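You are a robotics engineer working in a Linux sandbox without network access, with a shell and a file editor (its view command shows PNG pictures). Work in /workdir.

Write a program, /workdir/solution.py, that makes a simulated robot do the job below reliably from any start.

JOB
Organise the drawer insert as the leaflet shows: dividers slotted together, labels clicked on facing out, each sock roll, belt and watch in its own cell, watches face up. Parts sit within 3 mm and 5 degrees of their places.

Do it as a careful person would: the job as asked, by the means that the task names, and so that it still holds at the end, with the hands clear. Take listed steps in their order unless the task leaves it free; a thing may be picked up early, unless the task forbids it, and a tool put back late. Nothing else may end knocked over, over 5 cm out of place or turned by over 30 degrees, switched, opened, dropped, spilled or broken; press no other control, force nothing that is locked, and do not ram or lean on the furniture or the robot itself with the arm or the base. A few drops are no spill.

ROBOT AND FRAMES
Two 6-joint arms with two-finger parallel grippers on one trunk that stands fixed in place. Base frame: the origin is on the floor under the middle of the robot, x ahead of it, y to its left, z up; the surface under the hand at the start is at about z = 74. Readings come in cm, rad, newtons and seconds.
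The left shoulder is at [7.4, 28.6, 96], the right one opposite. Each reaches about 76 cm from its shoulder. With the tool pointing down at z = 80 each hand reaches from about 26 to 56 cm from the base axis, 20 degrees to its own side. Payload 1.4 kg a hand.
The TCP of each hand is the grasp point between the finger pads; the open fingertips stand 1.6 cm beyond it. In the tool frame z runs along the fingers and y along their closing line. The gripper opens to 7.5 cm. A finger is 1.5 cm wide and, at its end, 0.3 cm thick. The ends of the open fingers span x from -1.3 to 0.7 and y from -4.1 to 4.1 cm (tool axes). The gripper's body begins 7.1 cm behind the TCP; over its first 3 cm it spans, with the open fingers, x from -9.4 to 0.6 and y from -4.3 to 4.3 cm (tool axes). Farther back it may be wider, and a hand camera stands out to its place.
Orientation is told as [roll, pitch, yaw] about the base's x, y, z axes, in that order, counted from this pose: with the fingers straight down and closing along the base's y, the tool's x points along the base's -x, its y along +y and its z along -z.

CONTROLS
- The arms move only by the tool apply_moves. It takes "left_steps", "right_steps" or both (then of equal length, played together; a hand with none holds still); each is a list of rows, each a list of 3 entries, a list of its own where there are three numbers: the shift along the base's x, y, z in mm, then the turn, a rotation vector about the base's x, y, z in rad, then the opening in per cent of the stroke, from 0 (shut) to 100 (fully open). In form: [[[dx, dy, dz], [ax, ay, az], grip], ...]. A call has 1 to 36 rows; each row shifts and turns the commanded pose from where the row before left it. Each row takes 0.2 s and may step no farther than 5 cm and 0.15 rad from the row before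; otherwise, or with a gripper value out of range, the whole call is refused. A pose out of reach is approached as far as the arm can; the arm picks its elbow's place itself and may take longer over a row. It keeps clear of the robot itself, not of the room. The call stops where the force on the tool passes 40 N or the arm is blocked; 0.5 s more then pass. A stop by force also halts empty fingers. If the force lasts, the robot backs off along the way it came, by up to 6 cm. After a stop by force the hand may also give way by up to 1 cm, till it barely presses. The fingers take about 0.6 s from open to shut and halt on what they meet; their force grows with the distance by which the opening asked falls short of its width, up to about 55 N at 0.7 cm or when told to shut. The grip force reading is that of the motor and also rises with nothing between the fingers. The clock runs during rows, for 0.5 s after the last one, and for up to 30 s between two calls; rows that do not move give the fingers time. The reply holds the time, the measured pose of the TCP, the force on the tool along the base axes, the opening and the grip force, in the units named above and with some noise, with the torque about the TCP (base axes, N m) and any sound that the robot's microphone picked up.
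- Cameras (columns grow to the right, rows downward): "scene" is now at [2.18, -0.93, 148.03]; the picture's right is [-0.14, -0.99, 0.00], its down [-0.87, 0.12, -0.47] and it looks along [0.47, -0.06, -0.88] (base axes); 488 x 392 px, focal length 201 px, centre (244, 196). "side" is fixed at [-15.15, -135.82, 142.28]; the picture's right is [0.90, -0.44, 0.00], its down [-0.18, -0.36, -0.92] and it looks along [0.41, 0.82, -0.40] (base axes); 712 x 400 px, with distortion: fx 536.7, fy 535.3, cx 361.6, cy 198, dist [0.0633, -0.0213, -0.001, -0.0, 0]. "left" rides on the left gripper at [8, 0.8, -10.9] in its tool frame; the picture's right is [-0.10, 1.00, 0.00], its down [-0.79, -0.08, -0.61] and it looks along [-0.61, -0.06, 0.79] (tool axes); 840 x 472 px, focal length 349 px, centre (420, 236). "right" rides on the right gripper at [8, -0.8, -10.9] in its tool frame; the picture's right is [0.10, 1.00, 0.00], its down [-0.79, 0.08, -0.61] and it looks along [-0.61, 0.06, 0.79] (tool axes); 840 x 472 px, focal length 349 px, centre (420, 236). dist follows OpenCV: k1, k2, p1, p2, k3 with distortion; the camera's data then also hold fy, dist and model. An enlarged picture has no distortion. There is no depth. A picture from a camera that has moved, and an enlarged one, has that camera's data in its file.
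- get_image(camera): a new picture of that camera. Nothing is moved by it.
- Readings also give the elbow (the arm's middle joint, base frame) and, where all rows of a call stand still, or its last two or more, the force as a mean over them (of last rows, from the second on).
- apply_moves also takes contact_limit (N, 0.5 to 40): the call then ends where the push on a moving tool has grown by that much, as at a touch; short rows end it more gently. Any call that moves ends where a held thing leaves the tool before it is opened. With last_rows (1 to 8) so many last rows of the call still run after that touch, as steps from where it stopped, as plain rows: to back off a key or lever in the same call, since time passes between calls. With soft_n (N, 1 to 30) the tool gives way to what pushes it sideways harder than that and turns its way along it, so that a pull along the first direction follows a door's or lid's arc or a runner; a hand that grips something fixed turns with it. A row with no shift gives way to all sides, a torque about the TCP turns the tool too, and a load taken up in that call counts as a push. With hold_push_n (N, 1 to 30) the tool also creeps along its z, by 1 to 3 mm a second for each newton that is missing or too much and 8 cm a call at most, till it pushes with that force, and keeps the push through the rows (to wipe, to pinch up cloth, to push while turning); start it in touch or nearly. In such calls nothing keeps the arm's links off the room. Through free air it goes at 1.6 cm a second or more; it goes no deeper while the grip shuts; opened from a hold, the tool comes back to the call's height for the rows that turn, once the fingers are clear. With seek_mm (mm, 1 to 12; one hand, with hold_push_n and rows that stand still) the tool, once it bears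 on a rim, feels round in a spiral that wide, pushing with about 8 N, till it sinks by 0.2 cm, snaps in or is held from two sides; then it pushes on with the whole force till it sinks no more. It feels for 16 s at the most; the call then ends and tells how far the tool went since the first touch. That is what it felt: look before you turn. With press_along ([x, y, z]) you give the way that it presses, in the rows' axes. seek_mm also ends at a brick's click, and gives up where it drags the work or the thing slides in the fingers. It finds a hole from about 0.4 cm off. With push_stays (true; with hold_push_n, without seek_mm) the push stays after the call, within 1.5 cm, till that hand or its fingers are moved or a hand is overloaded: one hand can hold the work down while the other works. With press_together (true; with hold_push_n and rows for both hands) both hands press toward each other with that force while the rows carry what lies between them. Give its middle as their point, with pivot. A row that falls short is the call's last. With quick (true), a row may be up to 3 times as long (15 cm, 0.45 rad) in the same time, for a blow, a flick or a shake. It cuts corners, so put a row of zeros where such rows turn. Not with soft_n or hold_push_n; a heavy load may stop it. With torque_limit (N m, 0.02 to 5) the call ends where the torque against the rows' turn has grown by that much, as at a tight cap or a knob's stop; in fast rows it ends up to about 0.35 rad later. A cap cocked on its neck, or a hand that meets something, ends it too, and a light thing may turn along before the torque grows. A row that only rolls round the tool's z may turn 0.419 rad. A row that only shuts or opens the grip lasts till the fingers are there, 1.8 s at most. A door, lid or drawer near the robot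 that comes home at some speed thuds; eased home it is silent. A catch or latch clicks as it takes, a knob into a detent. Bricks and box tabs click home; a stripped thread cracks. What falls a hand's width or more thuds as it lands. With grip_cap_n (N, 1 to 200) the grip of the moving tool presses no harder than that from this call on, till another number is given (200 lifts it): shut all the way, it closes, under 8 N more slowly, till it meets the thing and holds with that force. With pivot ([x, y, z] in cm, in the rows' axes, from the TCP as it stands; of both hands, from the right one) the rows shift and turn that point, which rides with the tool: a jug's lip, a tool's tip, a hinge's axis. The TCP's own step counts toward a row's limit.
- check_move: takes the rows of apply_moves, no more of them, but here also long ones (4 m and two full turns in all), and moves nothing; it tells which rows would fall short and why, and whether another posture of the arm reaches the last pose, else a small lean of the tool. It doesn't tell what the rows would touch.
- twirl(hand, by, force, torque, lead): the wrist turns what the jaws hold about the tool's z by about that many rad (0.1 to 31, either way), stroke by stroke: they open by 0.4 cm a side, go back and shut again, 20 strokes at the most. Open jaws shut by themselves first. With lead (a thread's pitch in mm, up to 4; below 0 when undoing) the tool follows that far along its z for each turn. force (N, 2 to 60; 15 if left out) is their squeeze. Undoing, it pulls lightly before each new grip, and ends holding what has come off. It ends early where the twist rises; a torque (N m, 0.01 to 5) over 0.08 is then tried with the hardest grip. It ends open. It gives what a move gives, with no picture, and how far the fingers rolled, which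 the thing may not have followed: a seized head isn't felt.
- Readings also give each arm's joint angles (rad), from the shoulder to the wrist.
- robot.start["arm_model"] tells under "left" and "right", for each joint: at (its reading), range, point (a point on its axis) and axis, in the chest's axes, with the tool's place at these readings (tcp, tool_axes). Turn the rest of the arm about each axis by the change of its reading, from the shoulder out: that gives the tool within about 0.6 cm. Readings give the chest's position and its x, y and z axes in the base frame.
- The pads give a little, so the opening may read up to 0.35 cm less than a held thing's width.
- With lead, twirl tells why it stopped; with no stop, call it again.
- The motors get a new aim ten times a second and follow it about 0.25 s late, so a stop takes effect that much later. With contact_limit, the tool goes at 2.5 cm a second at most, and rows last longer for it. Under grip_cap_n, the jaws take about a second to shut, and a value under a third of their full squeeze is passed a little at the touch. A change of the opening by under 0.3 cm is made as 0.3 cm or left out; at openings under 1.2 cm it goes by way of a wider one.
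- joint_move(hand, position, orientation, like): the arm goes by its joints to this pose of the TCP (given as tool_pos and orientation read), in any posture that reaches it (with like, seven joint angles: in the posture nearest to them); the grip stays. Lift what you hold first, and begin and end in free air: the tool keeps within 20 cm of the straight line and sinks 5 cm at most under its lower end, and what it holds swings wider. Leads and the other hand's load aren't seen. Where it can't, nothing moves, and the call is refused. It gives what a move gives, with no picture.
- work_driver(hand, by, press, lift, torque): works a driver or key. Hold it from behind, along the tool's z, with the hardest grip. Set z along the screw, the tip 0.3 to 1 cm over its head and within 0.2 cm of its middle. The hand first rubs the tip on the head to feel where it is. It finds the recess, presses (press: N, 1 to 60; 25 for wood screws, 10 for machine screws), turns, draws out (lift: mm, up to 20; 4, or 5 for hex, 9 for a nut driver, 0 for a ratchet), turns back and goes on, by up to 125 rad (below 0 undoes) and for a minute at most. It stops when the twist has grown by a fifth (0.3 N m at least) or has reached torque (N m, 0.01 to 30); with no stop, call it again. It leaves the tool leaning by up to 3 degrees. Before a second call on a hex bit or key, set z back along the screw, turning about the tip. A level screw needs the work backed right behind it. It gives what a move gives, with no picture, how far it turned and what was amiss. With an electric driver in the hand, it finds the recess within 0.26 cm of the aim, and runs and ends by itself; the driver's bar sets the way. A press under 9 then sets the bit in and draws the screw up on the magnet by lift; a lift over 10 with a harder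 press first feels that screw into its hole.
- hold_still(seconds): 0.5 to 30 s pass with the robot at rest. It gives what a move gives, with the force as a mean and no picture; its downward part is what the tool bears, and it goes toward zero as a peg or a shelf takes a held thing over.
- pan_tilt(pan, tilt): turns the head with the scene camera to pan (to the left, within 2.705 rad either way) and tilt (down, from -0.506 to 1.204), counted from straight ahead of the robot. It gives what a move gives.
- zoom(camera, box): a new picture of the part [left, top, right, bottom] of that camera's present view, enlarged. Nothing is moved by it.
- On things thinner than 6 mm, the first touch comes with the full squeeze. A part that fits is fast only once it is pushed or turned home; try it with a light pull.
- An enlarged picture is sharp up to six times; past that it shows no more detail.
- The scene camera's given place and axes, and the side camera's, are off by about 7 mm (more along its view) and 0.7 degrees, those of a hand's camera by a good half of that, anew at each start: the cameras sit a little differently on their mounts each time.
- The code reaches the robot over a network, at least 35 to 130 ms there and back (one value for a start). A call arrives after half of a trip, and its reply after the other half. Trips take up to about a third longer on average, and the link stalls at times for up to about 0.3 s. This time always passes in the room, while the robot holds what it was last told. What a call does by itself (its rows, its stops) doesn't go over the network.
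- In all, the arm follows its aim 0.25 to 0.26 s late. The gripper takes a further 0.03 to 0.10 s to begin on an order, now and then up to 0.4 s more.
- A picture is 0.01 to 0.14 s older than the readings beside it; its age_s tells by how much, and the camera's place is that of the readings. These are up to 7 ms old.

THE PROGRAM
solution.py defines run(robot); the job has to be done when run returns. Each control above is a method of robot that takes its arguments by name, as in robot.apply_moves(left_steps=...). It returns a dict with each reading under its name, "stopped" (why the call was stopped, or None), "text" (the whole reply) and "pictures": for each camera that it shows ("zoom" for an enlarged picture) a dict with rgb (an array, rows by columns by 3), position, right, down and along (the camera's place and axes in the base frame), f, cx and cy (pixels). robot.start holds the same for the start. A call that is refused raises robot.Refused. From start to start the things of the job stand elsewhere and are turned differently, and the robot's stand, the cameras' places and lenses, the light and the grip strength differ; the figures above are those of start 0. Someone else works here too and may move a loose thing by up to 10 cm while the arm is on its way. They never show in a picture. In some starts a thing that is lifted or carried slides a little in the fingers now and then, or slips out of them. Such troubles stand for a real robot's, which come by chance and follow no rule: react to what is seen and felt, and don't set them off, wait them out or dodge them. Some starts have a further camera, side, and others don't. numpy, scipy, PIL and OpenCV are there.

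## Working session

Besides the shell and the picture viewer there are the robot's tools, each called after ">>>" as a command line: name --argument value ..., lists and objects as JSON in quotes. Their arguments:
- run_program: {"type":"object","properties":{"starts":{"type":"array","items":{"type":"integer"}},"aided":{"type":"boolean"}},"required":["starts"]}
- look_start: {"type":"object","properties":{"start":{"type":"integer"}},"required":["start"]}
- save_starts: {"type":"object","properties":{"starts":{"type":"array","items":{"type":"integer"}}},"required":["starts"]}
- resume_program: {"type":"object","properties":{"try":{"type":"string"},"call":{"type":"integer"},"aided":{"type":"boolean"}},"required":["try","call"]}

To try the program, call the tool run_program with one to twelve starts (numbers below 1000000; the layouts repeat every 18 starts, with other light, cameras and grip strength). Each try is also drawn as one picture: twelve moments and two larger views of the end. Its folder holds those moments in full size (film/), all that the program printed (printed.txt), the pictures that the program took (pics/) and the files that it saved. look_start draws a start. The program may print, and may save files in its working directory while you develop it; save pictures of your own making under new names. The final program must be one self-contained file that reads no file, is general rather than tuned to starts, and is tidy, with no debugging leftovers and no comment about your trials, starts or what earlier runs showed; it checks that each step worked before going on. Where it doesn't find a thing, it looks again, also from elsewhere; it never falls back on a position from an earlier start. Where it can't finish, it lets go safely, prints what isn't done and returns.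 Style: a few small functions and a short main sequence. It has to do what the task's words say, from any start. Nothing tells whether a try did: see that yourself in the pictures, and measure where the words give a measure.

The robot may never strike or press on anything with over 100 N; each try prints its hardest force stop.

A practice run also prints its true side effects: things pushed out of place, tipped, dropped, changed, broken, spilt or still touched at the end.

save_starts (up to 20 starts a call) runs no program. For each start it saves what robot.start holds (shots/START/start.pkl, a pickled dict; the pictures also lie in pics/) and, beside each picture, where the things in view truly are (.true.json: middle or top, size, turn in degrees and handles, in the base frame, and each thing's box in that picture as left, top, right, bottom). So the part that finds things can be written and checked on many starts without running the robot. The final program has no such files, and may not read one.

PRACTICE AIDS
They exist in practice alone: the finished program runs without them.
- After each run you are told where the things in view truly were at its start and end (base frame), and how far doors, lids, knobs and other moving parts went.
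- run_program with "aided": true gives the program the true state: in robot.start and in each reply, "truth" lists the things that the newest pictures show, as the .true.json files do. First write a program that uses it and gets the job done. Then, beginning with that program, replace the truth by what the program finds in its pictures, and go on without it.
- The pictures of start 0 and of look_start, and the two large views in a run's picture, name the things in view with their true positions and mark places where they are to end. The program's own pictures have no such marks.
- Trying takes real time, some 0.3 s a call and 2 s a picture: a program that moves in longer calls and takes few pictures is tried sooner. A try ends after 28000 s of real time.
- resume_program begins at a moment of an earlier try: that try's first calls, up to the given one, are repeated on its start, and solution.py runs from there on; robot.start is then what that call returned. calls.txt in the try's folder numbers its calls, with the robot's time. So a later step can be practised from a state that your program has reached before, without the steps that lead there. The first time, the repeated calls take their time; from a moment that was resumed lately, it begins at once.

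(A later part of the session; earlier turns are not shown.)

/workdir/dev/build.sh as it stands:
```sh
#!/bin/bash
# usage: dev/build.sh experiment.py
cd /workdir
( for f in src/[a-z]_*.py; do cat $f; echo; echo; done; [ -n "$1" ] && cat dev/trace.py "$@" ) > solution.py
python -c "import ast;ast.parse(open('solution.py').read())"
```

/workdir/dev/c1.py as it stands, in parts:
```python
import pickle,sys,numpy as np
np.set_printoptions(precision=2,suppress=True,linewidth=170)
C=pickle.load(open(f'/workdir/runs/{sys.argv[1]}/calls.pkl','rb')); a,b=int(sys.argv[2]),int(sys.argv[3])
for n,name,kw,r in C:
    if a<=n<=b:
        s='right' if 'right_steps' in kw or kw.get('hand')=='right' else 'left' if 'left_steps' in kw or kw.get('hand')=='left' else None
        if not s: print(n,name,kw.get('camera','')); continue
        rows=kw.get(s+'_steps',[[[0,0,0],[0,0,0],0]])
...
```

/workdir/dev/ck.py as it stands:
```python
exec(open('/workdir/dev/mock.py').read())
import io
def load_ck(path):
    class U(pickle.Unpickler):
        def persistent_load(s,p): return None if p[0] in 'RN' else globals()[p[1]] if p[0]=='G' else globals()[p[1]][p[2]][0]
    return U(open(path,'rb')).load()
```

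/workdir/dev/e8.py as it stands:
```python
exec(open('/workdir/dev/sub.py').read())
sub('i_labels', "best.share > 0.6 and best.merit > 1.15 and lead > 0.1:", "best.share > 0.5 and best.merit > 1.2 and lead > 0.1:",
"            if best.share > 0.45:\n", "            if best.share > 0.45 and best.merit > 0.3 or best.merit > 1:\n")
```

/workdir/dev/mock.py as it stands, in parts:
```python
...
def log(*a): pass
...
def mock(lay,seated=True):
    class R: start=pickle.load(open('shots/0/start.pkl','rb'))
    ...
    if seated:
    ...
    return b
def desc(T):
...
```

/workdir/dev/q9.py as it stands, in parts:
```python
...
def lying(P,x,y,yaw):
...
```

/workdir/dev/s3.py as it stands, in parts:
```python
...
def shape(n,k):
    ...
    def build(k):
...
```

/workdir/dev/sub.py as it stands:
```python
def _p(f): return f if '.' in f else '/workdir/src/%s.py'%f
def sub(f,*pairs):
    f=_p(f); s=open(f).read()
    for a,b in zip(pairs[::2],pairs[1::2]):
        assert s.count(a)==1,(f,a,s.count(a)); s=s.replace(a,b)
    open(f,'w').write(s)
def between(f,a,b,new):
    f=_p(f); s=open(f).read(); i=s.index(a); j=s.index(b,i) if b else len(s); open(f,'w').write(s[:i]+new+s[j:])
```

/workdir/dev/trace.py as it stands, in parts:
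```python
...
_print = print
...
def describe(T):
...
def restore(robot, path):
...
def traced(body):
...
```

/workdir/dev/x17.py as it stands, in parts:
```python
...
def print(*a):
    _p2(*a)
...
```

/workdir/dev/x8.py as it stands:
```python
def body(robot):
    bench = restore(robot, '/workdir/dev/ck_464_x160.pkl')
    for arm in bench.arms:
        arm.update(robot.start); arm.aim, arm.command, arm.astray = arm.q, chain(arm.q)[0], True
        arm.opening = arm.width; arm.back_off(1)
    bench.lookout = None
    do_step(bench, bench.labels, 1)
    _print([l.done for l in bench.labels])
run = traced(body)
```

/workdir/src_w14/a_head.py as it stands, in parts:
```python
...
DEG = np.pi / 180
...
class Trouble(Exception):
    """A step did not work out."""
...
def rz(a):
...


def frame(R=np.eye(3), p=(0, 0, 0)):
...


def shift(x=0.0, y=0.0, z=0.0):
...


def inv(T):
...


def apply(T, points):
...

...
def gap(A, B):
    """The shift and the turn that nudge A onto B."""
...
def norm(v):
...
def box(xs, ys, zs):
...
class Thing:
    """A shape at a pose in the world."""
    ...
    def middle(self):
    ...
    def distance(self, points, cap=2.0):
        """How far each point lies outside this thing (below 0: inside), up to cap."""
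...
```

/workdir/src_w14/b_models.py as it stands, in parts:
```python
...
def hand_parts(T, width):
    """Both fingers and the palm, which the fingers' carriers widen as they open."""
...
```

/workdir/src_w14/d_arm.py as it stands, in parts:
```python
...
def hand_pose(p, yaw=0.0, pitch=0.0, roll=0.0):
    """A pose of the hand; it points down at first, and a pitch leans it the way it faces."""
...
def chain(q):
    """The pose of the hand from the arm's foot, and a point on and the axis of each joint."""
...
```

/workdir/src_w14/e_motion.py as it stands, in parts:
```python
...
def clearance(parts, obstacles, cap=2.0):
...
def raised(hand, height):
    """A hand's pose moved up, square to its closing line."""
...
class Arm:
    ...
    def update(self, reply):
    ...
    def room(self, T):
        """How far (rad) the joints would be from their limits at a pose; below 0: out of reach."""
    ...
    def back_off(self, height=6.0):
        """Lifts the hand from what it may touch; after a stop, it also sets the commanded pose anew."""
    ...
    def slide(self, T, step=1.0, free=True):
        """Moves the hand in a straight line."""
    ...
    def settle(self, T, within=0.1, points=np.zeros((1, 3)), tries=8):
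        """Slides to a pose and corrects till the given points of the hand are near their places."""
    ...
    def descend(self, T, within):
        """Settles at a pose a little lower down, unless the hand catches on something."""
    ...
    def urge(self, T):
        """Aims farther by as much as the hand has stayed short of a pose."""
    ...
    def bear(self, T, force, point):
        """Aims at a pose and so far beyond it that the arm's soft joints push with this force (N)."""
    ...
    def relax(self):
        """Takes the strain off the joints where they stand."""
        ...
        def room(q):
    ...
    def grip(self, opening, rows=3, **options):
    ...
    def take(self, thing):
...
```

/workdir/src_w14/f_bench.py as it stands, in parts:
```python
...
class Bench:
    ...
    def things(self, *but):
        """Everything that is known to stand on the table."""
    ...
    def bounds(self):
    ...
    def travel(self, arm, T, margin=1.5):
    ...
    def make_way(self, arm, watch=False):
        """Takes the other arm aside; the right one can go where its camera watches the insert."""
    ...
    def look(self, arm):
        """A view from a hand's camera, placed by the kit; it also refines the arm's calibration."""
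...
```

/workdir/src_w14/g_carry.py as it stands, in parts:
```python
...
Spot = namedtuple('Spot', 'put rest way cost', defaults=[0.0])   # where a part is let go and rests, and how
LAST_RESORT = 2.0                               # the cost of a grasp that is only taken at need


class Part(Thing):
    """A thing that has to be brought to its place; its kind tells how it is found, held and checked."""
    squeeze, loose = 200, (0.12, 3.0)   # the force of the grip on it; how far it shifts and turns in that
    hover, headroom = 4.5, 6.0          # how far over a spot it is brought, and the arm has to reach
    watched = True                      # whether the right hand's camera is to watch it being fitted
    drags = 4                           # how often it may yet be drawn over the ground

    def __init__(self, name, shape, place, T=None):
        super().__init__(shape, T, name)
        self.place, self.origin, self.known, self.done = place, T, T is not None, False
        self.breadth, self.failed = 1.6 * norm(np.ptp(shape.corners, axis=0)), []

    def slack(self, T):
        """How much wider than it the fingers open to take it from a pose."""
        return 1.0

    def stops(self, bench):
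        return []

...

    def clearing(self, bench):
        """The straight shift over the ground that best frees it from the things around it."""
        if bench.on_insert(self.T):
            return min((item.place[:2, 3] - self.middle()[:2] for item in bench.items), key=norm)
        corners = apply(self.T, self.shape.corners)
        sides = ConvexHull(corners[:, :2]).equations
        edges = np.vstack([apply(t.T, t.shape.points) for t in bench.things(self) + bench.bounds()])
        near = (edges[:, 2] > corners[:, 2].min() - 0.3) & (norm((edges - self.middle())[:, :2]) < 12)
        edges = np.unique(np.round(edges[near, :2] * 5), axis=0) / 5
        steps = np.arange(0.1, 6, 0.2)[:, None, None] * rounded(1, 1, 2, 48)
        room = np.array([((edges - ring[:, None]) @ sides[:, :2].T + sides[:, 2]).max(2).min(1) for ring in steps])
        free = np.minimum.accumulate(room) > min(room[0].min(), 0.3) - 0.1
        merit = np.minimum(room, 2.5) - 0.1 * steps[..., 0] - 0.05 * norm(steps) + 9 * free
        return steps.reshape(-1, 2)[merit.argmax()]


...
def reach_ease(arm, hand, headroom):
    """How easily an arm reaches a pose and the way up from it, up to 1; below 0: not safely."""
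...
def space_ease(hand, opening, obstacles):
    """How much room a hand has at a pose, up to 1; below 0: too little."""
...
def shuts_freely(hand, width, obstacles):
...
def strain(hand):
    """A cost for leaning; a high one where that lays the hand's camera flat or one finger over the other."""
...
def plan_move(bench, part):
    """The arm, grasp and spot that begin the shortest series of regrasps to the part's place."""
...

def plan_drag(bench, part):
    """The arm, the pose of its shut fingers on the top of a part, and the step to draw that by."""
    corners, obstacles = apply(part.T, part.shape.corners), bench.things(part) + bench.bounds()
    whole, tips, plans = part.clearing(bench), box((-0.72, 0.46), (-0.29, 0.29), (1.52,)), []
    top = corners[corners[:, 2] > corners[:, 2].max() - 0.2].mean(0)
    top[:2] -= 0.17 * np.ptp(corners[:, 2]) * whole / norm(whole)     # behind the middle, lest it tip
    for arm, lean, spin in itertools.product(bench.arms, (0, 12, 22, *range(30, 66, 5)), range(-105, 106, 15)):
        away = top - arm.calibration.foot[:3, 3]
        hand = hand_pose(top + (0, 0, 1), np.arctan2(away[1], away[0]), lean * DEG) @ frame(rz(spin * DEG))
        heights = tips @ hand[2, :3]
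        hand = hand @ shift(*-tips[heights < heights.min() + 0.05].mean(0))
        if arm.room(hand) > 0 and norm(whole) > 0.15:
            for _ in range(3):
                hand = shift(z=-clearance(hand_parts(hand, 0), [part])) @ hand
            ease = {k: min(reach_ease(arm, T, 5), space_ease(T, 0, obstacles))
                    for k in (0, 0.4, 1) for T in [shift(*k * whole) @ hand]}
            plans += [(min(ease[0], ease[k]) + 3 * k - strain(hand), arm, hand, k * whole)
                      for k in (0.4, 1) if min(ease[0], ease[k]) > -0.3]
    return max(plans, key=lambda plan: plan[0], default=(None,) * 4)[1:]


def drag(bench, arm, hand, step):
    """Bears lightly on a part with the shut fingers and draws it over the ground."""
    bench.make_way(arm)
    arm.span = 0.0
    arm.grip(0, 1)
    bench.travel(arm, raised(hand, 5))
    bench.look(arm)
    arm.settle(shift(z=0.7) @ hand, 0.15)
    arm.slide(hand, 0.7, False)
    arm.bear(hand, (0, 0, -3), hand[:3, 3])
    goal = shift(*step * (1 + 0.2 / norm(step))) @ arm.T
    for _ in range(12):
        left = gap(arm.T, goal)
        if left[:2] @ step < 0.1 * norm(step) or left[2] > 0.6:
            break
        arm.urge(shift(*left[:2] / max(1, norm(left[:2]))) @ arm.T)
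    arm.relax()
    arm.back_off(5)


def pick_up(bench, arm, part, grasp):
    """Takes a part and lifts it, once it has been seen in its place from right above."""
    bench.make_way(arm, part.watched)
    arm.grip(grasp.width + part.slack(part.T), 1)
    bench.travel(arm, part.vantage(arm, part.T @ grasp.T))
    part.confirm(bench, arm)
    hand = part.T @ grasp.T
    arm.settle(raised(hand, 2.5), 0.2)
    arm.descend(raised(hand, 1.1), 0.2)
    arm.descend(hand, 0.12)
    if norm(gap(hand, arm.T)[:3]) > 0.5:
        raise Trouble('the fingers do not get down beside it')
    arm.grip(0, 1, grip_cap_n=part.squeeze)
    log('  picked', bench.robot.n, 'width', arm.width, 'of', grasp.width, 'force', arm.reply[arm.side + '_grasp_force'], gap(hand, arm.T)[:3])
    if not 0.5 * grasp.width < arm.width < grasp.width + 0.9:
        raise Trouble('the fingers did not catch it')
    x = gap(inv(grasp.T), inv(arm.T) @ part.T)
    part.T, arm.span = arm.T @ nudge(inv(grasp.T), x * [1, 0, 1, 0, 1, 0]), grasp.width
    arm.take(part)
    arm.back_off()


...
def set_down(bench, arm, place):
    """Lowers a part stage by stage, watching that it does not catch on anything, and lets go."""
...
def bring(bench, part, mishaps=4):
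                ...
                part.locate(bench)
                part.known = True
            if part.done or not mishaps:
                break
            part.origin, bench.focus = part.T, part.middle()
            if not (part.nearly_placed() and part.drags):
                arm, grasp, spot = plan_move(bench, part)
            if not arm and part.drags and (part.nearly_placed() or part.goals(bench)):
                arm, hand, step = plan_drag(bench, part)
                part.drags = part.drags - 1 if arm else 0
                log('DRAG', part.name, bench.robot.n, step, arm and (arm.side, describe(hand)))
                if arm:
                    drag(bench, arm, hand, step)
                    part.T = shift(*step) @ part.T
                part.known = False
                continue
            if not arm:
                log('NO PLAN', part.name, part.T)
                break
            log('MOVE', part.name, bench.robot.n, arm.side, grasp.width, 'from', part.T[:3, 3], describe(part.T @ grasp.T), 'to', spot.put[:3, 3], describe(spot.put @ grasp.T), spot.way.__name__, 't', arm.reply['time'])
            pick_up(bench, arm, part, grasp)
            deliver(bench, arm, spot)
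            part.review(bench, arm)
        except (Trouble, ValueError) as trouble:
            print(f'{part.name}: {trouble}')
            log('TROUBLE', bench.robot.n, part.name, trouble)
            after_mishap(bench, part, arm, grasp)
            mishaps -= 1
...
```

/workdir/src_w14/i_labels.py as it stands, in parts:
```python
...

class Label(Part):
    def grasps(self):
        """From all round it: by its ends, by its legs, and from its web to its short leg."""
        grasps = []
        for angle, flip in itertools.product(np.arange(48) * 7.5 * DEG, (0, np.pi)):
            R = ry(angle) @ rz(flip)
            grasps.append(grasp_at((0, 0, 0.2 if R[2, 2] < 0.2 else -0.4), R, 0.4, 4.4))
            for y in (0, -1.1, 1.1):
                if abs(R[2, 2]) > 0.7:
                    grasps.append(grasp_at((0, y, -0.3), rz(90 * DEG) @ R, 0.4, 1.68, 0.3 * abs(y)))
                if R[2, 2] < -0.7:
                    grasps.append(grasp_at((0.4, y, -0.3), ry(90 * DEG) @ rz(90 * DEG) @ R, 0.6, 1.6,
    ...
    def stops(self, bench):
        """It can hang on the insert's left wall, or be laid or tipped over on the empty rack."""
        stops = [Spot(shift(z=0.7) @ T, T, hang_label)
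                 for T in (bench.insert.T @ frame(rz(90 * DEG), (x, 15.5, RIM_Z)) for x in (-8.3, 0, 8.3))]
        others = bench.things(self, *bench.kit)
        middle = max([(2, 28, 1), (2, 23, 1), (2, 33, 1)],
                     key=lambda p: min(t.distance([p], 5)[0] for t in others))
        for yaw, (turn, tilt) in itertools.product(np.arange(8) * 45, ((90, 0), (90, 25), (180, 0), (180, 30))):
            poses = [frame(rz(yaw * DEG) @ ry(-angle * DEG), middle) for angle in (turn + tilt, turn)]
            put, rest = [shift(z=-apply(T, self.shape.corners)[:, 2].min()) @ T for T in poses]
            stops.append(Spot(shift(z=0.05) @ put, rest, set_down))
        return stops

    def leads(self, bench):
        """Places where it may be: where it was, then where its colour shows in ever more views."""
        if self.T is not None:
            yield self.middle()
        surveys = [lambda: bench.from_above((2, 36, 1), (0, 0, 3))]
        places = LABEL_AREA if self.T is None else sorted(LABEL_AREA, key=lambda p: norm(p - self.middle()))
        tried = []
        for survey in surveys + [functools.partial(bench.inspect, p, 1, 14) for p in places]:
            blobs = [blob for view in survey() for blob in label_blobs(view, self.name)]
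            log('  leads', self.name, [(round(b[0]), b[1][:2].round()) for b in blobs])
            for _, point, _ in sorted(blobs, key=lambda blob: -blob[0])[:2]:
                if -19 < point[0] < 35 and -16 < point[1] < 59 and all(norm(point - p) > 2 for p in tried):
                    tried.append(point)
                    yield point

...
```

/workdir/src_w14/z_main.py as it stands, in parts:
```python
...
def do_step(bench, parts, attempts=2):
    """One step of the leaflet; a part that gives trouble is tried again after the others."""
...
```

```bash
cd /workdir && python - <<'E'
exec(open('dev/sub.py').read())
between('g_carry','def plan_drag','def pick_up','''def pressing_poses(arm, part, way):
    """Poses of the shut fingers on the top of a part, behind its middle lest it tip when drawn this way."""
    corners, tips = apply(part.T, part.shape.corners), box((-0.72, 0.46), (-0.29, 0.29), (1.52,))
    top = corners[corners[:, 2] > corners[:, 2].max() - 0.2].mean(0)
    top[:2] -= 0.17 * np.ptp(corners[:, 2]) * way
    away = top - arm.calibration.foot[:3, 3]
    for lean, spin in itertools.product(DRAG_LEANS, range(-105, 106, 15)):
        hand = hand_pose(top + (0, 0, 1), np.arctan2(away[1], away[0]), lean * DEG) @ frame(rz(spin * DEG))
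        heights = tips @ hand[2, :3]
        hand = hand @ shift(*-tips[heights < heights.min() + 0.05].mean(0))
        if arm.room(hand) > 0:
            for _ in range(3):
                hand = shift(z=-clearance(hand_parts(hand, 0), [part])) @ hand
            yield hand, 0.0


def pinching_poses(arm, part):
    """Poses and openings of the fingers around a small part, at any angle to it."""
    for lean, yaw in itertools.product(DRAG_LEANS, range(-150, 151, 10)):
        hand = hand_pose(part.middle(), yaw * DEG, lean * DEG) @ shift(0.13, 0, -1.2)
        if arm.room(hand) > 0:
            yield hand, 2 * abs(apply(inv(hand) @ part.T, part.shape.corners)[:, 1]).max() + 0.8


def plan_drag(bench, part):
    """The arm, the pose and opening with which its fingers come to a part, and the step to draw that by."""
    whole, obstacles, plans = part.clearing(bench), bench.things(part) + bench.bounds(), []
    for arm in bench.arms if norm(whole) > 0.15 else []:
        pinches = pinching_poses(arm, part) if part.small and part.drags % 2 == 0 else []
        for hand, opening in [*pressing_poses(arm, part, whole / norm(whole)), *pinches]:
            ease = {k: min(reach_ease(arm, T, 5), space_ease(T, opening, obstacles))
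                    for k in (0, 0.4, 1) for T in [shift(*k * whole) @ hand]}
            for k, least in ((0.4, min(ease[0], ease[0.4])), (1, min(ease.values()))):
                if least > -0.3:
                    plans.append((least + 3 * (k + (opening > 0)) - strain(hand), arm, hand, opening, k * whole))
    return max(plans, key=lambda plan: plan[0], default=(None,) * 5)[1:]


def drag(bench, arm, hand, opening, step):
    """Draws a part over the ground, lightly pinched or under the tips of the shut fingers."""
    bench.make_way(arm)
    arm.span = 0.0
    arm.grip(opening, 1)
    bench.travel(arm, raised(hand, 5))
    bench.look(arm)
    arm.settle(shift(z=2.2 if opening else 0.7) @ hand, 0.15)
    if opening:
        arm.descend(hand, 0.2)
        arm.grip(0, 1, grip_cap_n=15)
    else:
        arm.slide(hand, 0.7, False)
        arm.bear(hand, (0, 0, -3), hand[:3, 3])
    goal = shift(*step * (1 + 0.2 / norm(step))) @ arm.T
    for _ in range(12):
        left = gap(arm.T, goal)
        if left[:2] @ step < 0.1 * norm(step) or left[2] > 0.6:
            break
        arm.urge(shift(*left[:2] / max(1, norm(left[:2]))) @ arm.T)
    arm.relax()
    log('  dragged', arm.width, gap(arm.T, goal)[:3])
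    if opening:
        arm.grip(arm.width + 1.2)
    arm.back_off(5)


''')
sub('g_carry',
"LAST_RESORT = 2.0                               # the cost of a grasp that is only taken at need\n",
"LAST_RESORT = 2.0                               # the cost of a grasp that is only taken at need\nDRAG_LEANS = (0, 12, 22, *range(30, 66, 5))\n",
"    drags = 4                           # how often it may yet be drawn over the ground\n",
"    drags = 4                           # how often it may yet be drawn over the ground\n    small = False                       # whether the open fingers go around it at any angle\n",
"""                arm, hand, step = plan_drag(bench, part)""","""                arm, hand, opening, step = plan_drag(bench, part)""",
"step, arm and (arm.side, describe(hand)))","step, arm and (arm.side, describe(hand), opening))",
"drag(bench, arm, hand, step)\n                    part.T","drag(bench, arm, hand, opening, step)\n                    part.T",
"""                log('NO PLAN', part.name, part.T)
""","""                log('NO PLAN', part.name, part.T)
                print(f'{part.name}: no way was found to bring it from where it lies to its place')
""")
sub('i_labels',"class Label(Part):\n","class Label(Part):\n    small = True\n\n")
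E
cat > dev/q11.py <<'E'
exec(open('/workdir/dev/ck.py').read())
b=load_ck('runs/046_start160/ck_670_yellow_label.pkl'); P=b.labels[2]; b.focus=P.middle(); P.drags=4
t=time.time(); arm,hand,o,step=plan_drag(b,P); print(arm.side,desc(hand),o,step,time.time()-t)
E
timeout 300 python dev/q11.py
```

```text
left yaw 10 lean 45 5.344029553989271 [-5.59  1.9 ] 1.0195765495300293
```

```bash
cd /workdir && cat > dev/q12.py <<'E'
__name__='x'
exec(open('/workdir/dev/q9.py').read())
POS={12:[(5,39),(-12,40),(16,41)],13:[(8,40),(-11,41)],14:[(9,43),(-10,39)],15:[(9,45),(-15,43),(16,41)],16:[(9,44),(-4,42),(15,46)],17:[(21,44),(-13,30),(2,45)],0:[(19,37),(-2,43),(6,40)],1:[(10,39),(-15,32),(16,39)],2:[(8,45),(-14,41)],3:[(10,45),(-15,40)],4:[(11,45),(-14,30),(17,43)],5:[(14,40),(-17,41),(8,42)],6:[(20,44),(-4,42),(8,40)],7:[(18,45),(-11,44),(20,39)],8:[(9,41),(-5,42),(19,35)],9:[(17,40),(-3,43)],10:[(9,41),(-16,40)],11:[(8,42),(-11,41),(3,46)]}
rng=np.random.default_rng(int(sys.argv[1])); t0=time.time(); n=0; direct=0
while time.time()-t0<500:
    lay=int(rng.integers(18)); b=mock(lay); P=b.labels[2]
    for l in b.labels[:2]: l.T=l.place
    for _ in range(30):
        p=np.array(POS[lay][rng.integers(len(POS[lay]))],float); a=rng.uniform(0,6.28); p+=rng.uniform(4,10)*np.array([np.cos(a),np.sin(a)]); yaw=rng.uniform(0,360)
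        P.T=lying(P,*p,yaw)
        if p[0]>-16.5 and clearance([Thing(P.shape,shift(z=.1)@P.T)],[b.rack],.5)>0.02: break
    else: continue
    n+=1; out=[]; P.drags=4; ok=False
    for _ in range(6):
        b.focus=P.middle(); arm,g,spot=plan_move(b,P)
        if arm: ok=True; break
        if not P.drags: break
        arm,hand,o,step=plan_drag(b,P); P.drags-=1
        if not arm: out.append('nodrag'); break
        along=abs(P.T[:2,1]@step)/norm(step)
        out.append(('pinch' if o else 'press%.1f'%along)+'(%.1f,%.1f)'%tuple(step))
        if o or along>.8: P.T=shift(*step)@P.T
    direct+=not out
    if out: print(lay,p.round(1),round(yaw),'OK' if ok else 'FAIL',out,flush=True)
print(n,direct)
E
(timeout 570 python dev/q12.py 1 > dev/o1.txt 2>&1 &) ; timeout 570 python dev/q12.py 2 > dev/o2.txt 2>&1; sleep 5; cat dev/o1.txt dev/o2.txt
```

```text
1 [22.9 43.9] 234 OK ['pinch(-3.3,4.9)']
7 [25.9 41.2] 202 FAIL ['press0.6(-2.0,0.7)', 'press0.6(-2.0,0.7)', 'press0.6(-2.0,0.7)', 'press0.6(-2.0,0.7)']
7 [25.5 43. ] 230 OK ['press1.0(-2.6,2.9)', 'press1.0(-4.4,3.9)']
4 [26.2 39.8] 233 FAIL ['pinch(-1.3,-0.1)', 'press0.7(0.0,-0.7)', 'pinch(0.0,-0.7)', 'press0.6(-0.1,-0.9)']
7 [27.7 41.5] 158 FAIL ['press0.3(-3.5,0.2)', 'press0.3(-3.5,0.2)', 'press0.3(-3.5,0.2)', 'press0.3(-3.5,0.2)']
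6 [13.8 37.7] 320 OK ['pinch(0.6,-3.0)']
17 [24.8 52.1] 121 OK ['pinch(-5.9,-0.4)']
17 [29.8 46.6] 120 OK ['press0.8(-5.9,0.4)', 'press0.6(-5.3,2.6)', 'pinch(-5.3,2.6)']
12 [21.6 45.6] 225 OK ['pinch(-3.9,4.4)']
15 [10.1 54.7] 70 OK ['pinch(-5.6,-1.9)']
1 [25.1 40.1] 346 OK ['pinch(-1.4,-0.5)']
5 [ 8.1 35.2] 201 OK ['pinch(-5.6,-1.9)']
9 [13.  32.2] 19 OK ['pinch(1.7,-0.3)']
15 [12.9 34.1] 358 OK ['pinch(2.0,-0.7)']
15 [22.  34.1] 315 FAIL ['press0.9(1.6,0.5)', 'press1.0(1.0,1.1)', 'press0.9(0.2,0.5)', 'nodrag']
9 [26.3 43.5] 161 OK ['pinch(-2.3,-0.4)']
8 [23.7 37.8] 223 FAIL ['pinch(1.0,-0.5)', 'press0.9(0.2,-0.5)', 'nodrag']
5 [22.2 43.6] 347 OK ['pinch(-2.5,5.1)', 'press0.0(-5.8,1.2)', 'pinch(-5.8,1.2)']
17 [23.4 48.3] 156 OK ['pinch(-5.6,1.9)']
8 [24.6 32.5] 232 FAIL ['pinch(0.4,0.8)', 'press0.7(-0.1,1.1)', 'pinch(-0.1,1.1)', 'press0.7(-0.1,0.9)']
14 [14.6 37.6] 25 OK ['pinch(0.1,-2.1)']
16 [23.3 45. ] 333 OK ['pinch(-3.4,3.8)']
7 [27. 44.] 338 OK ['pinch(-2.7,0.2)']
9 [26.1 42.9] 201 OK ['pinch(-2.8,0.6)']
17 [23.5 49. ] 205 OK ['pinch(-5.8,1.2)']
15 [17.2 46.8] 285 OK ['pinch(-5.3,2.6)']
7 [20.2 49.1] 233 OK ['pinch(-5.8,1.2)']
224 212
```

```bash
cd /workdir && cp src_w14/g_carry.py src_w14/i_labels.py src/ && python - <<'E'
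exec(open('dev/sub.py').read())
sub('g_carry',
"LAST_RESORT = 2.0                               # the cost of a grasp that is only taken at need\n",
"Shove = namedtuple('Shove', 'worth arm way hand step')   # a way to move a part without a proper grasp\nLAST_RESORT = 2.0                               # the cost of a grasp that is only taken at need\nSHOVE_LEANS = (0, 12, 22, *range(30, 66, 5))\n",
"""    def clearing(self, bench):
""","""    def shoves(self, bench):
        \"\"\"The ways to move it when it needs no grasp, or lies where none will do.\"\"\"
        return plan_drags(bench, self)

    def clearing(self, bench):
""",
'''def plan_drag(bench, part):
    """The arm, the pose of its shut fingers on the top of a part, and the step to draw that by."""''',
'''def plan_drags(bench, part):
    """The ways to set the shut fingers on the top of a part and to draw it clear."""''',
"(0, 12, 22, *range(30, 66, 5)), range(-105","SHOVE_LEANS, range(-105",
"plans += [(min(ease[0], ease[k]) + 3 * k - strain(hand), arm, hand, k * whole)","plans += [Shove(min(ease[0], ease[k]) + 3 * k - strain(hand), arm, drag, hand, k * whole)",
"    return max(plans, key=lambda plan: plan[0], default=(None,) * 4)[1:]\n","    return plans\n",
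"""                arm, hand, step = plan_drag(bench, part)
                part.drags = part.drags - 1 if arm else 0
                log('DRAG', part.name, bench.robot.n, step, arm and (arm.side, describe(hand)))
                if arm:
                    drag(bench, arm, hand, step)
                    part.T = shift(*step) @ part.T
                part.known = False
""","""                shoves = part.shoves(bench)
                part.known, part.drags = False, part.drags - 1 if shoves else 0
                if shoves:
                    _, arm, way, hand, step = max(shoves, key=lambda shove: shove.worth)
                    log('DRAG', part.name, bench.robot.n, step, arm.side, describe(hand), way is drag)
                    way(bench, arm, hand, step)
                    part.T = shift(*step) @ part.origin
""",
"""                log('NO PLAN', part.name, part.T)
""","""                log('NO PLAN', part.name, part.T)
                print(f'{part.name}: no way was found to bring it from where it lies to its place')
""")
sub('i_labels',"class Label(Part):\n",'''def fetch_label(label, opening, bench, arm, hand, step):
    """Pinches a label at whatever angle it lies, and lays it down a step away."""
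    bench.make_way(arm)
    arm.grip(opening, 1)
    bench.travel(arm, raised(hand, 5))
    bench.look(arm)
    arm.settle(raised(hand, 2.2), 0.2)
    arm.descend(hand, 0.15)
    arm.grip(0, 1, grip_cap_n=20)
    log('  pinched', arm.width, gap(hand, arm.T)[:3])
    if arm.width < 0.8:
        raise Trouble('the fingers did not catch it')
    arm.span = 1.6
    arm.take(label)
    arm.back_off()
    bench.travel(arm, shift(*step) @ raised(hand, label.hover))
    set_down(bench, arm, shift(*step) @ label.origin)


class Label(Part):
''',
'''        others = bench.things(self, *bench.kit)
        middle = max([(2, 28, 1), (2, 23, 1), (2, 33, 1)],
                     key=lambda p: min(t.distance([p], 5)[0] for t in others))
''','''        middle = self.free_place(bench)
''',
'''    def stops(self, bench):
''','''    def free_place(self, bench):
        others = bench.things(self, *bench.kit)
        return max([(2, 28, 1), (2, 23, 1), (2, 33, 1)], key=lambda p: min(t.distance([p], 5)[0] for t in others))

    def stops(self, bench):
''',
'''    def leads(self, bench):
''','''    def shoves(self, bench):
        """It is small enough to be pinched askew and carried to the rack; every other time, it is drawn."""
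        obstacles, corners, plans = bench.things(self) + bench.bounds(), apply(self.T, self.shape.corners), []
        step = np.r_[(self.free_place(bench) - self.middle())[:2], 0.15 - corners[:, 2].min()]
        for arm, lean, yaw in itertools.product(bench.arms, SHOVE_LEANS, range(-150, 151, 10)):
            hand = hand_pose(self.middle(), yaw * DEG, lean * DEG) @ shift(0.13, 0, -1.15)
            opening = 2 * abs(apply(inv(hand), corners)[:, 1]).max() + 0.8
            if self.drags % 2 == 0 and arm.room(hand) > 0:
                ease = min(min(reach_ease(arm, T, 5), space_ease(T, opening, obstacles))
                           for T in (hand, shift(*step) @ hand))
                if ease > -0.3 and shuts_freely(hand, 1.6, obstacles):
                    way = functools.partial(fetch_label, self, opening)
                    plans.append(Shove(ease - strain(hand) - 0.2 * opening, arm, way, hand, step))
        return plans or plan_drags(bench, self)

    def leads(self, bench):
''')
E
cat > dev/q11.py <<'E'
exec(open('/workdir/dev/ck.py').read())
b=load_ck('runs/046_start160/ck_670_yellow_label.pkl'); P=b.labels[2]; b.focus=P.middle(); P.drags=4
t=time.time(); S=sorted(P.shoves(b),key=lambda s:-s.worth)
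for s in S[:5]: print('%.2f'%s.worth,s.arm.side,desc(s.hand),s.way.args[1] if s.way is not drag else 0,s.step,time.time()-t)
E
timeout 300 python dev/q11.py
python - <<'E'
exec(open('/workdir/dev/sub.py').read())
sub('/workdir/dev/q12.py',"""        arm,hand,o,step=plan_drag(b,P); P.drags-=1
        if not arm: out.append('nodrag'); break
        along=abs(P.T[:2,1]@step)/norm(step)
        out.append(('pinch' if o else 'press%.1f'%along)+'(%.1f,%.1f)'%tuple(step))
""","""        S=P.shoves(b); P.drags-=1
        if not S: out.append('nodrag'); break
        _,arm,way,hand,step=max(S,key=lambda s:s.worth); o=way is not drag
        along=abs(P.T[:2,1]@step[:2])/norm(step)
        out.append(('pinch%.1f'%way.args[1] if o else 'press%.1f'%along)+'(%.1f,%.1f)'%tuple(step[:2]))
""")
E
(timeout 570 python dev/q12.py 1 > dev/o1.txt 2>&1 &) ; timeout 560 python dev/q12.py 2 > dev/o2.txt 2>&1; sleep 5; cat dev/o1.txt dev/o2.txt
```

```text
-1.30 left yaw 10 lean 45 5.3440295539892615 [-21.65 -20.54   0.93] 0.2686796188354492
-1.63 left yaw -0 lean 45 5.665046176835548 [-21.65 -20.54   0.93] 0.26889967918395996
-3.81 left yaw -0 lean 50 5.665046176835548 [-21.65 -20.54   0.93] 0.26896214485168457
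-3.84 left yaw -10 lean 50 5.838240833430819 [-21.65 -20.54   0.93] 0.26900672912597656
1 [22.9 43.9] 234 OK ['pinch4.4(-20.9,-15.9)']
7 [25.9 41.2] 202 FAIL ['press0.6(-2.0,0.7)', 'press0.6(-2.0,0.7)', 'press0.6(-2.0,0.7)', 'press0.6(-2.0,0.7)']
7 [25.5 43. ] 230 OK ['press1.0(-2.6,2.9)', 'press1.0(-4.4,3.9)']
4 [26.2 39.8] 233 OK ['pinch3.8(-24.2,-11.8)']
7 [27.7 41.5] 158 FAIL ['press0.3(-3.5,0.2)', 'press0.3(-3.5,0.2)', 'press0.3(-3.5,0.2)', 'press0.3(-3.5,0.2)']
6 [13.8 37.7] 320 OK ['pinch5.9(-11.8,-9.7)']
17 [24.8 52.1] 121 OK ['pinch4.1(-22.8,-24.1)']
17 [29.8 46.6] 120 OK ['press0.8(-5.9,0.4)', 'press0.6(-5.3,2.6)', 'pinch5.5(-22.0,-18.9)']
12 [21.6 45.6] 225 OK ['pinch5.8(-19.6,-17.6)']
15 [10.1 54.7] 70 OK ['pinch5.2(-8.1,-26.7)']
1 [25.1 40.1] 346 OK ['pinch5.7(-23.1,-12.1)']
5 [ 8.1 35.2] 201 OK ['pinch5.8(-6.1,-7.2)']
9 [13.  32.2] 19 OK ['pinch5.8(-11.0,-4.2)']
15 [12.9 34.1] 358 OK ['pinch5.3(-10.9,-6.1)']
15 [22.  34.1] 315 OK ['pinch5.4(-20.0,-6.1)']
7 [25.1 48.4] 226 OK ['pinch5.6(-23.1,-20.4)']
12 [ 9.6 39.5] 189 OK ['pinch5.8(-7.6,-11.5)']
0 [-10.5  37.9] 221 OK ['pinch5.6(12.5,-9.9)']
12 [23.6 36.1] 102 FAIL ['press0.9(0.6,0.4)', 'press0.1(0.0,-0.3)', 'press0.1(0.0,-0.3)', 'press0.1(0.0,-0.3)']
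222 203
9 [26.3 43.5] 161 OK ['pinch5.6(-24.3,-15.5)']
8 [23.7 37.8] 223 OK ['pinch5.4(-21.7,-9.8)']
5 [22.2 43.6] 347 OK ['pinch5.8(-20.2,-15.6)']
17 [23.4 48.3] 156 OK ['pinch5.8(-21.4,-20.3)']
8 [24.6 32.5] 232 OK ['pinch5.5(-22.6,-4.5)']
14 [14.6 37.6] 25 OK ['pinch4.9(-12.6,-9.6)']
16 [23.3 45. ] 333 OK ['pinch5.7(-21.3,-17.0)']
7 [27. 44.] 338 FAIL ['press0.3(-2.7,0.2)', 'press0.3(-2.7,0.2)', 'press0.3(-2.7,0.2)', 'press0.3(-2.7,0.2)']
9 [26.1 42.9] 201 OK ['pinch5.8(-24.1,-14.9)']
17 [23.5 49. ] 205 OK ['pinch5.8(-21.5,-21.0)']
15 [17.2 46.8] 285 OK ['pinch4.3(-15.2,-18.8)']
7 [20.2 49.1] 233 OK ['pinch4.5(-18.2,-21.1)']
7 [28.3 43.7] 248 OK ['press1.0(-4.9,3.3)']
15 [13.4 46.4] 53 OK ['press1.0(-4.4,3.9)']
4 [26.5 42. ] 169 FAIL ['press0.1(-2.9,0.2)', 'press0.1(-2.9,0.2)', 'press0.1(-2.9,0.2)', 'press0.1(-2.9,0.2)']
250 235
```

```bash
cd /workdir && ls runs/043_start105/ck* runs/043_start145/ck* runs/041_start134/ck* runs/036_start107/ck* | grep -E "label|divider" ; dev/build.sh dev/x8.py
```

```text
runs/036_start107/ck_433_pink_label.pkl
runs/041_start134/ck_132_front_long_divider.pkl
runs/041_start134/ck_164_right_short_divider.pkl
runs/041_start134/ck_196_middle_short_divider.pkl
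runs/041_start134/ck_228_left_short_divider.pkl
runs/041_start134/ck_330_pink_label.pkl
runs/041_start134/ck_436_green_label.pkl
runs/041_start134/ck_767_yellow_label.pkl
runs/041_start134/ck_96_back_long_divider.pkl
runs/043_start105/ck_130_front_long_divider.pkl
runs/043_start105/ck_171_right_short_divider.pkl
runs/043_start105/ck_205_middle_short_divider.pkl
runs/043_start105/ck_243_left_short_divider.pkl
runs/043_start105/ck_352_pink_label.pkl
runs/043_start105/ck_439_green_label.pkl
runs/043_start105/ck_545_yellow_label.pkl
runs/043_start105/ck_88_back_long_divider.pkl
runs/043_start145/ck_150_front_long_divider.pkl
runs/043_start145/ck_198_right_short_divider.pkl
runs/043_start145/ck_231_middle_short_divider.pkl
runs/043_start145/ck_265_left_short_divider.pkl
runs/043_start145/ck_391_pink_label.pkl
runs/043_start145/ck_459_green_label.pkl
runs/043_start145/ck_533_yellow_label.pkl
runs/043_start145/ck_90_back_long_divider.pkl
```

>>> resume_program --try "044_start160" --call 464

```text
start 160: the program ran to its end; ended at 1113 s after 110 calls; force stops 0; side effects: none; picture: runs/047_start160/film.png
truly, at the start (base frame, cm): drawer insert middle [40.5, 11.0, 78.0], turned -90.0 degrees; long divider middle [42.5, 31.5, 76.8], turned 0.0 degrees; long divider middle [42.5, 35.3, 76.8], turned 0.0 degrees; short divider middle [42.5, 39.1, 76.8], turned 0.0 degrees; short divider middle [42.5, 42.9, 76.8], turned 0.0 degrees; short divider middle [42.5, 46.7, 76.8], turned 0.0 degrees; sock roll middle [46.9, -11.0, 77.2], turned -96.0 degrees; sock roll middle [29.5, -19.8, 77.2], turned -90.0 degrees; sock roll middle [46.9, -28.6, 77.2], turned -84.0 degrees; sock roll middle [38.2, -11.0, 77.2], turned -96.0 degrees; sock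 roll middle [49.9, -37.7, 76.4], turned 79.0 degrees; sock roll middle [38.2, -28.6, 77.2], turned -84.0 degrees; coiled belt middle [55.6, -28.6, 76.3], turned -90.0 degrees; coiled belt middle [29.5, -11.0, 76.3], turned 20.0 degrees; coiled belt middle [38.2, -19.8, 76.3], turned 130.0 degrees; padded watch middle [57.2, -20.3, 77.0], turned 7.0 degrees
truly, at the end (base frame, cm): drawer insert middle [40.5, 11.0, 78.0], turned -90.0 degrees; long divider middle [44.5, 11.0, 77.6], turned -90.0 degrees; long divider middle [36.5, 11.0, 77.6], turned -90.0 degrees; short divider middle [40.4, 3.5, 77.6], turned 0.0 degrees; short divider middle [40.4, 11.0, 77.6], turned 0.0 degrees; short divider middle [40.5, 18.5, 77.6], turned 0.0 degrees; sock roll middle [46.9, -11.0, 77.2], turned -96.0 degrees; sock roll middle [29.5, -19.8, 77.2], turned -90.0 degrees; sock roll middle [46.9, -28.6, 77.2], turned -84.0 degrees; sock roll middle [38.2, -11.0, 77.2], turned -96.0 degrees; sock roll middle [49.9, -37.7, 76.4], turned 79.0 degrees; sock roll middle [38.2, -28.6, 77.2], turned -84.0 degrees; coiled belt middle [55.6, -28.6, 76.3], turned -90.0 degrees; coiled belt middle [29.5, -11.0, 76.3], turned 20.0 degrees; coiled belt middle [38.2, -19.8, 76.3], turned 130.0 degrees; padded watch middle [57.2, -20.3, 77.0], turned 7.0 degrees
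[True, True, True]
```

```bash
cd /workdir && grep -v "^look" runs/047_start160/log.txt | cut -c1-200 | tail -32; for s in 105 145; do grep -E "DRAG|checkpoint" runs/043_start$s/log.txt | head -12 | cut -c1-100| grep DRAG; done
cat > dev/mk8.sh <<'E'
#!/bin/bash
# usage: dev/mk8.sh checkpoint labelindex
cd /workdir
cat > dev/x9.py <<X
def body(robot):
    bench = restore(robot, '/workdir/$1')
    for arm in bench.arms:
        arm.update(robot.start); arm.aim, arm.command, arm.astray = arm.q, chain(arm.q)[0], True
        arm.opening = arm.width; arm.back_off(1)
    bench.lookout = None
    do_step(bench, bench.labels[$2:$2 + 1], 1)
    _print([l.done for l in bench.labels])
run = traced(body)
X
dev/build.sh dev/x9.py
E
chmod +x dev/mk8.sh; dev/mk8.sh runs/043_start145/ck_265_left_short_divider.pkl 0
```

```text
  insert 0.85 [-0.01  0.01 -0.05]
  leads yellow label [(4, array([22., 48.]))]
   fit_label 1.5
  located yellow label 0.77 0.58 (array([22.74, 49.54,  0.13]), array([0.01, 0.01, 1.  ]), array([-0.65,  0.76, -0.  ]))
DRAG yellow label 480 [-21.23 -20.97   0.88] left [yaw 10 lean 45] False
  pinched 1.56 [0.19 0.05 0.26]
  set down [-0.06 -0.07 -0.08] [-0.18  0.22 -0.19]
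  room 0.52
  insert 0.85 [-0.01  0.01 -0.05]
   fit_label 2.0
  located yellow label 0.97 0.72 (array([ 2.1 , 28.26,  0.9 ]), array([-0.,  0.,  1.]), array([-0.16,  0.99, -0.  ]))
MOVE yellow label 512 left 4.4 from [ 2.1  28.26  0.9 ] [yaw -81 lean 30] to [-8.3 15.5  6.7] [yaw 90 lean -60] hang_label t 976.3
  confirm 1.0 [ 0.01 -0.04 -0.05] [-1.34  0.24 -0.32]
  picked 523 width 4.32 of 4.4 force 53.5 [0.09 0.05 0.04]
  insert 0.86 [-0.01  0.01 -0.05]
  measure yellow label (1.0, array([-0.01,  0.04, -0.22]), array([ 1.9,  0.3, -0.1]))
  straddle [-0.11  0.02  0.02] [-0.4   0.82  0.28]
  insert 0.83 [-0.01  0.01 -0.03]
   fit_label 2.05
  located yellow label 0.95 0.44 (array([-8.46, 15.52,  6.02]), array([ 0.01,  1.  , -0.  ]), array([-0.,  0.,  1.]))
MOVE yellow label 548 left 1.68 from [-8.46 15.52  6.02] [yaw -0 lean 0] to [-12.5  -11.25   6.  ] [yaw -90 lean -0] click_label t 1066.4
  confirm 0.91 [0.   0.01 0.04] [-0.12  1.97  0.02]
  picked 555 width 1.62 of 1.68 force 54.2 [ 0.03 -0.02 -0.06]
  insert 0.98 [0.   0.03 0.08]
  measure yellow label (0.19, array([-0.  , -0.08, -0.35]), array([-4. , -0.3,  0.3])) (0.05, array([-0.  , -0.03, -0.19]), array([-5.3,  0.4,  0.1]))
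  straddle [-0.01 -0.07  0.18] [-0.09 -0.09 -0.12]
  press 5 [-0.05 -0.11  0.13] [-0.07  0.19 -0.06] [1.1, -1.7, 7.7] 
# 571 apply_moves ['snap']
  press 11 [-0.06 -0.09 -0.05] [-0.07  0.19 -0.06] [-0.4, -1.6, 13.1] snap
checkpoint yellow_label 574
DRAG yellow label 455 [-1.83 -5.4 ] ('left', '[yaw 4 lean 40]')
DRAG black sock 749 [-0.14 -0.27] ('left', '[yaw 73 lean 0]')
DRAG pink label 279 [-3.43 -0.68] ('left', '[yaw 81 lean 12]')
```

>>> resume_program --try "043_start145" --call 265

```text
start 145: the program ran to its end; ended at 708 s after 124 calls; force stops 0; side effects: none; picture: runs/048_start145/film.png
truly, at the start (base frame, cm): drawer insert middle [45.9, -4.0, 78.0], turned -91.0 degrees; long divider middle [48.2, 16.4, 76.8], turned -1.0 degrees; long divider middle [48.2, 20.2, 76.8], turned -1.0 degrees; short divider middle [48.3, 24.0, 76.8], turned -1.0 degrees; short divider middle [48.4, 27.8, 76.8], turned -1.0 degrees; short divider middle [48.4, 31.6, 76.8], turned -1.0 degrees; sock roll middle [52.0, -26.1, 77.2], turned -97.0 degrees; sock roll middle [34.4, -34.7, 77.2], turned -91.0 degrees; sock roll middle [51.7, -43.7, 77.2], turned -85.0 degrees; sock roll middle [43.2, -26.0, 77.2], turned -97.0 degrees; sock roll middle [60.5, -35.1, 77.2], turned -91.0 degrees; sock roll middle [43.0, -43.6, 77.2], turned -85.0 degrees; coiled belt middle [60.6, -48.8, 76.2], turned 144.0 degrees; coiled belt middle [34.5, -25.9, 76.3], turned 19.0 degrees; coiled belt middle [43.1, -34.8, 76.3], turned 129.0 degrees; padded watch middle [62.1, -25.4, 77.0], turned 55.0 degrees
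truly, at the end (base frame, cm): drawer insert middle [45.9, -4.0, 78.0], turned -91.0 degrees; long divider middle [49.8, -4.1, 77.6], turned -91.0 degrees; long divider middle [41.8, -4.0, 77.6], turned -91.0 degrees; short divider middle [45.8, -11.5, 77.6], turned -1.0 degrees; short divider middle [45.8, -4.0, 77.6], turned -1.0 degrees; short divider middle [45.9, 3.5, 77.6], turned -1.0 degrees; sock roll middle [51.9, -26.1, 77.2], turned -97.0 degrees; sock roll middle [34.4, -34.7, 77.2], turned -91.0 degrees; sock roll middle [51.7, -43.7, 77.2], turned -85.0 degrees; sock roll middle [43.2, -26.0, 77.2], turned -97.0 degrees; sock roll middle [60.5, -35.0, 77.2], turned -91.0 degrees; sock roll middle [43.0, -43.6, 77.2], turned -85.0 degrees; coiled belt middle [60.6, -48.9, 76.2], turned 145.0 degrees; coiled belt middle [34.5, -25.9, 76.3], turned 19.0 degrees; coiled belt middle [43.1, -34.8, 76.3], turned 129.0 degrees; padded watch middle [62.1, -25.4, 77.0], turned 55.0 degrees
[True, False, False]
```

```bash
cd /workdir && grep -v "^look" runs/048_start145/log.txt | grep -E "located|DRAG|pinched|set down|MOVE|PRINT" | cut -c1-200 | tail -32; dev/mk8.sh runs/043_start105/ck_439_green_label.pkl 2
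```

```text
  located pink label 0.91 0.59 (array([10.24, 39.32,  0.9 ]), array([ 0.01, -0.01,  1.  ]), array([ 1.  ,  0.02, -0.01]))
DRAG pink label 283 [ -7.49 -11.31   0.11] left [yaw 50 lean 12] False
PRINT 290 pink label: the left arm stopped: stopped in row 1 (left hand): the held thing left the tool; the commanded pose is now the measured one
  located pink label 0.88 0.57 (array([ 9.72, 39.08,  0.87]), array([ 0.  , -0.01,  1.  ]), array([ 0.76, -0.65, -0.01]))
MOVE pink label 301 left 1.6 from [ 9.72 39.08  0.87] [yaw 50 lean 8] to [ 2.   28.    0.89] [yaw -90 lean 7] set_down t 531.2
  set down [-0.01  0.02 -0.03] [-0.25  0.02 -0.01]
  located pink label 0.87 0.87 (array([ 2.  , 27.97,  0.89]), array([0., 0., 1.]), array([-1., -0.,  0.]))
MOVE pink label 339 left 4.4 from [ 2.   27.97  0.89] [yaw 0 lean 37] to [ 0.  15.5  6.7] [yaw 90 lean -52] hang_label t 609.3
  located pink label 0.9 1.16 (array([ 0.04, 15.52,  5.97]), array([ 0.  ,  1.  , -0.01]), array([0.01, 0.01, 1.  ]))
MOVE pink label 367 left 1.68 from [ 0.04 15.52  5.97] [yaw -0 lean 7] to [-12.5   7.5   6. ] [yaw -90 lean 7] click_label t 668.6
```

>>> resume_program --try "043_start105" --call 439

```text
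start 105: the program ran to its end; ended at 1059 s after 106 calls; force stops 0; side effects: none; picture: runs/049_start105/film.png
truly, at the start (base frame, cm): drawer insert middle [50.5, 6.0, 78.0], turned -90.0 degrees; long divider middle [52.5, 26.5, 76.8], turned 0.0 degrees; long divider middle [52.5, 30.3, 76.8], turned 0.0 degrees; short divider middle [52.5, 34.1, 76.8], turned 0.0 degrees; short divider middle [52.5, 37.9, 76.8], turned 0.0 degrees; short divider middle [52.5, 41.7, 76.8], turned 0.0 degrees; sock roll middle [56.9, -16.0, 77.2], turned -96.0 degrees; sock roll middle [39.5, -24.8, 77.2], turned -90.0 degrees; sock roll middle [56.9, -33.6, 77.2], turned -84.0 degrees; sock roll middle [48.2, -16.0, 77.2], turned -96.0 degrees; sock roll middle [64.9, -27.8, 77.2], turned 92.0 degrees; sock roll middle [48.2, -33.6, 77.2], turned -84.0 degrees; coiled belt middle [66.1, -36.9, 76.3], turned -39.0 degrees; coiled belt middle [39.7, -17.6, 76.3], turned -1.0 degrees; coiled belt middle [48.2, -24.8, 76.3], turned 130.0 degrees; padded watch middle [68.4, -10.2, 77.0], turned 119.0 degrees
truly, at the end (base frame, cm): drawer insert middle [50.5, 6.0, 78.0], turned -90.0 degrees; long divider middle [54.5, 6.0, 77.6], turned -90.0 degrees; long divider middle [46.5, 6.0, 77.6], turned -90.0 degrees; short divider middle [50.5, -1.5, 77.6], turned 0.0 degrees; short divider middle [50.5, 6.0, 77.6], turned 0.0 degrees; short divider middle [50.5, 13.5, 77.6], turned 0.0 degrees; sock roll middle [56.9, -16.0, 77.2], turned -96.0 degrees; sock roll middle [39.5, -24.8, 77.2], turned -90.0 degrees; sock roll middle [56.9, -33.6, 77.2], turned -84.0 degrees; sock roll middle [48.2, -16.0, 77.2], turned -96.0 degrees; sock roll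 middle [64.9, -27.8, 77.2], turned 92.0 degrees; sock roll middle [48.2, -33.6, 77.2], turned -84.0 degrees; coiled belt middle [66.1, -36.9, 76.3], turned -39.0 degrees; coiled belt middle [39.7, -17.6, 76.3], turned -1.0 degrees; coiled belt middle [48.2, -24.8, 76.3], turned 130.0 degrees; padded watch middle [68.4, -10.2, 77.0], turned 119.0 degrees
[True, True, True]
```

```bash
cd /workdir && grep -v "^look" runs/049_start105/log.txt | grep -E "located|DRAG|pinched|set down|MOVE|PRINT" | cut -c1-200 | tail -32; python dev/c1.py 048_start145 286 293
```

```text
  located yellow label 0.93 0.68 (array([15.85, 41.08,  0.92]), array([-0.01, -0.  ,  1.  ]), array([-0.89,  0.45, -0.  ]))
DRAG yellow label 459 [-14.52 -12.74   0.08] left [yaw 30 lean 40] False
  pinched 1.56 [ 0.28 -0.03  0.18]
  set down [ 0.06 -0.04  0.03] [ 0.17 -0.2  -0.22]
  located yellow label 0.97 0.74 (array([ 2.14, 28.04,  0.88]), array([-0.,  0.,  1.]), array([-0.49,  0.87, -0.  ]))
MOVE yellow label 485 left 4.4 from [ 2.14 28.04  0.88] [yaw -61 lean 38] to [-8.3 15.5  6.7] [yaw 90 lean -52] hang_label t 940.5
  located yellow label 0.93 0.41 (array([-8.25, 15.48,  5.98]), array([ 0.01,  1.  , -0.  ]), array([0.02, 0.  , 1.  ]))
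MOVE yellow label 519 left 1.68 from [-8.25 15.48  5.98] [yaw -1 lean 14] to [-12.5  -11.25   6.  ] [yaw -90 lean 15] click_label t 1015.0
286 get_image left
287 502.1 l 6 d [ -0.6   1.5 -28.4] [-0.1  0.   0.1] g5.6 -> [56.02 35.32 79.13] F [-0. -2.  2.] w 5.59 0.1  
288 504.1 l 7 d [ -0.5  -0.3 -22.2] [-0.1 -0.  -0. ] g5.6 -> [56.1  35.3  77.05] F [ 4. -0.  2.] w 5.59 0.1  
289 505.1 l 2 d [ 7.7  1.  20. ] [ 0.3 -2.3 -0. ] g5.6 -> [55.97 35.3  76.93] F [ 7. -1. -3.] w 5.59 0.0  
290 508.2 l 1 d [0. 0. 0.] [0. 0. 0.] g0.0 -> [55.79 34.87 77.32] F [-2. -0.  2.] w 1.56 16.0 stopped in row 1 (left hand): the held thing left the tool; the commanded pose is now the measured one 
291 509.6 l 3 d [0. 0. 0.] [0. 0. 0.] g2.5 -> [55.76 34.84 77.29] F [-0. -0.  0.] w 2.44 0.1  
292 512.4 l 11 d [ 2.5  0.3 73.8] [ 0.2 -1.3  0. ] g2.5 -> [55.77 34.83 83.5 ] F [-2.  1. -3.] w 2.44 0.0  
293 513.2 l 1 d [0 0 0] [0. 0. 0.] g0.0 -> [55.75 34.86 83.45] F [-0. -1. -0.] w 2.44 0.0  
```

```bash
cd /workdir && cat dev/x6.py dev/tr.sh; dev/build.sh dev/x6.py
```

```text
run = traced(run)
#!/bin/bash
for d in /workdir/runs/$1_start*; do echo "== ${d##*start} moves $(grep -c ^MOVE $d/log.txt)"; grep -E "^(PRINT|NO PLAN|TIME|DROP)" $d/log.txt | grep -v "organised\|for practice" | sed -E 's/^PRINT //; s/ +/ /g; s/; the commanded.*//' | cut -c1-${2:-110}; done
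```

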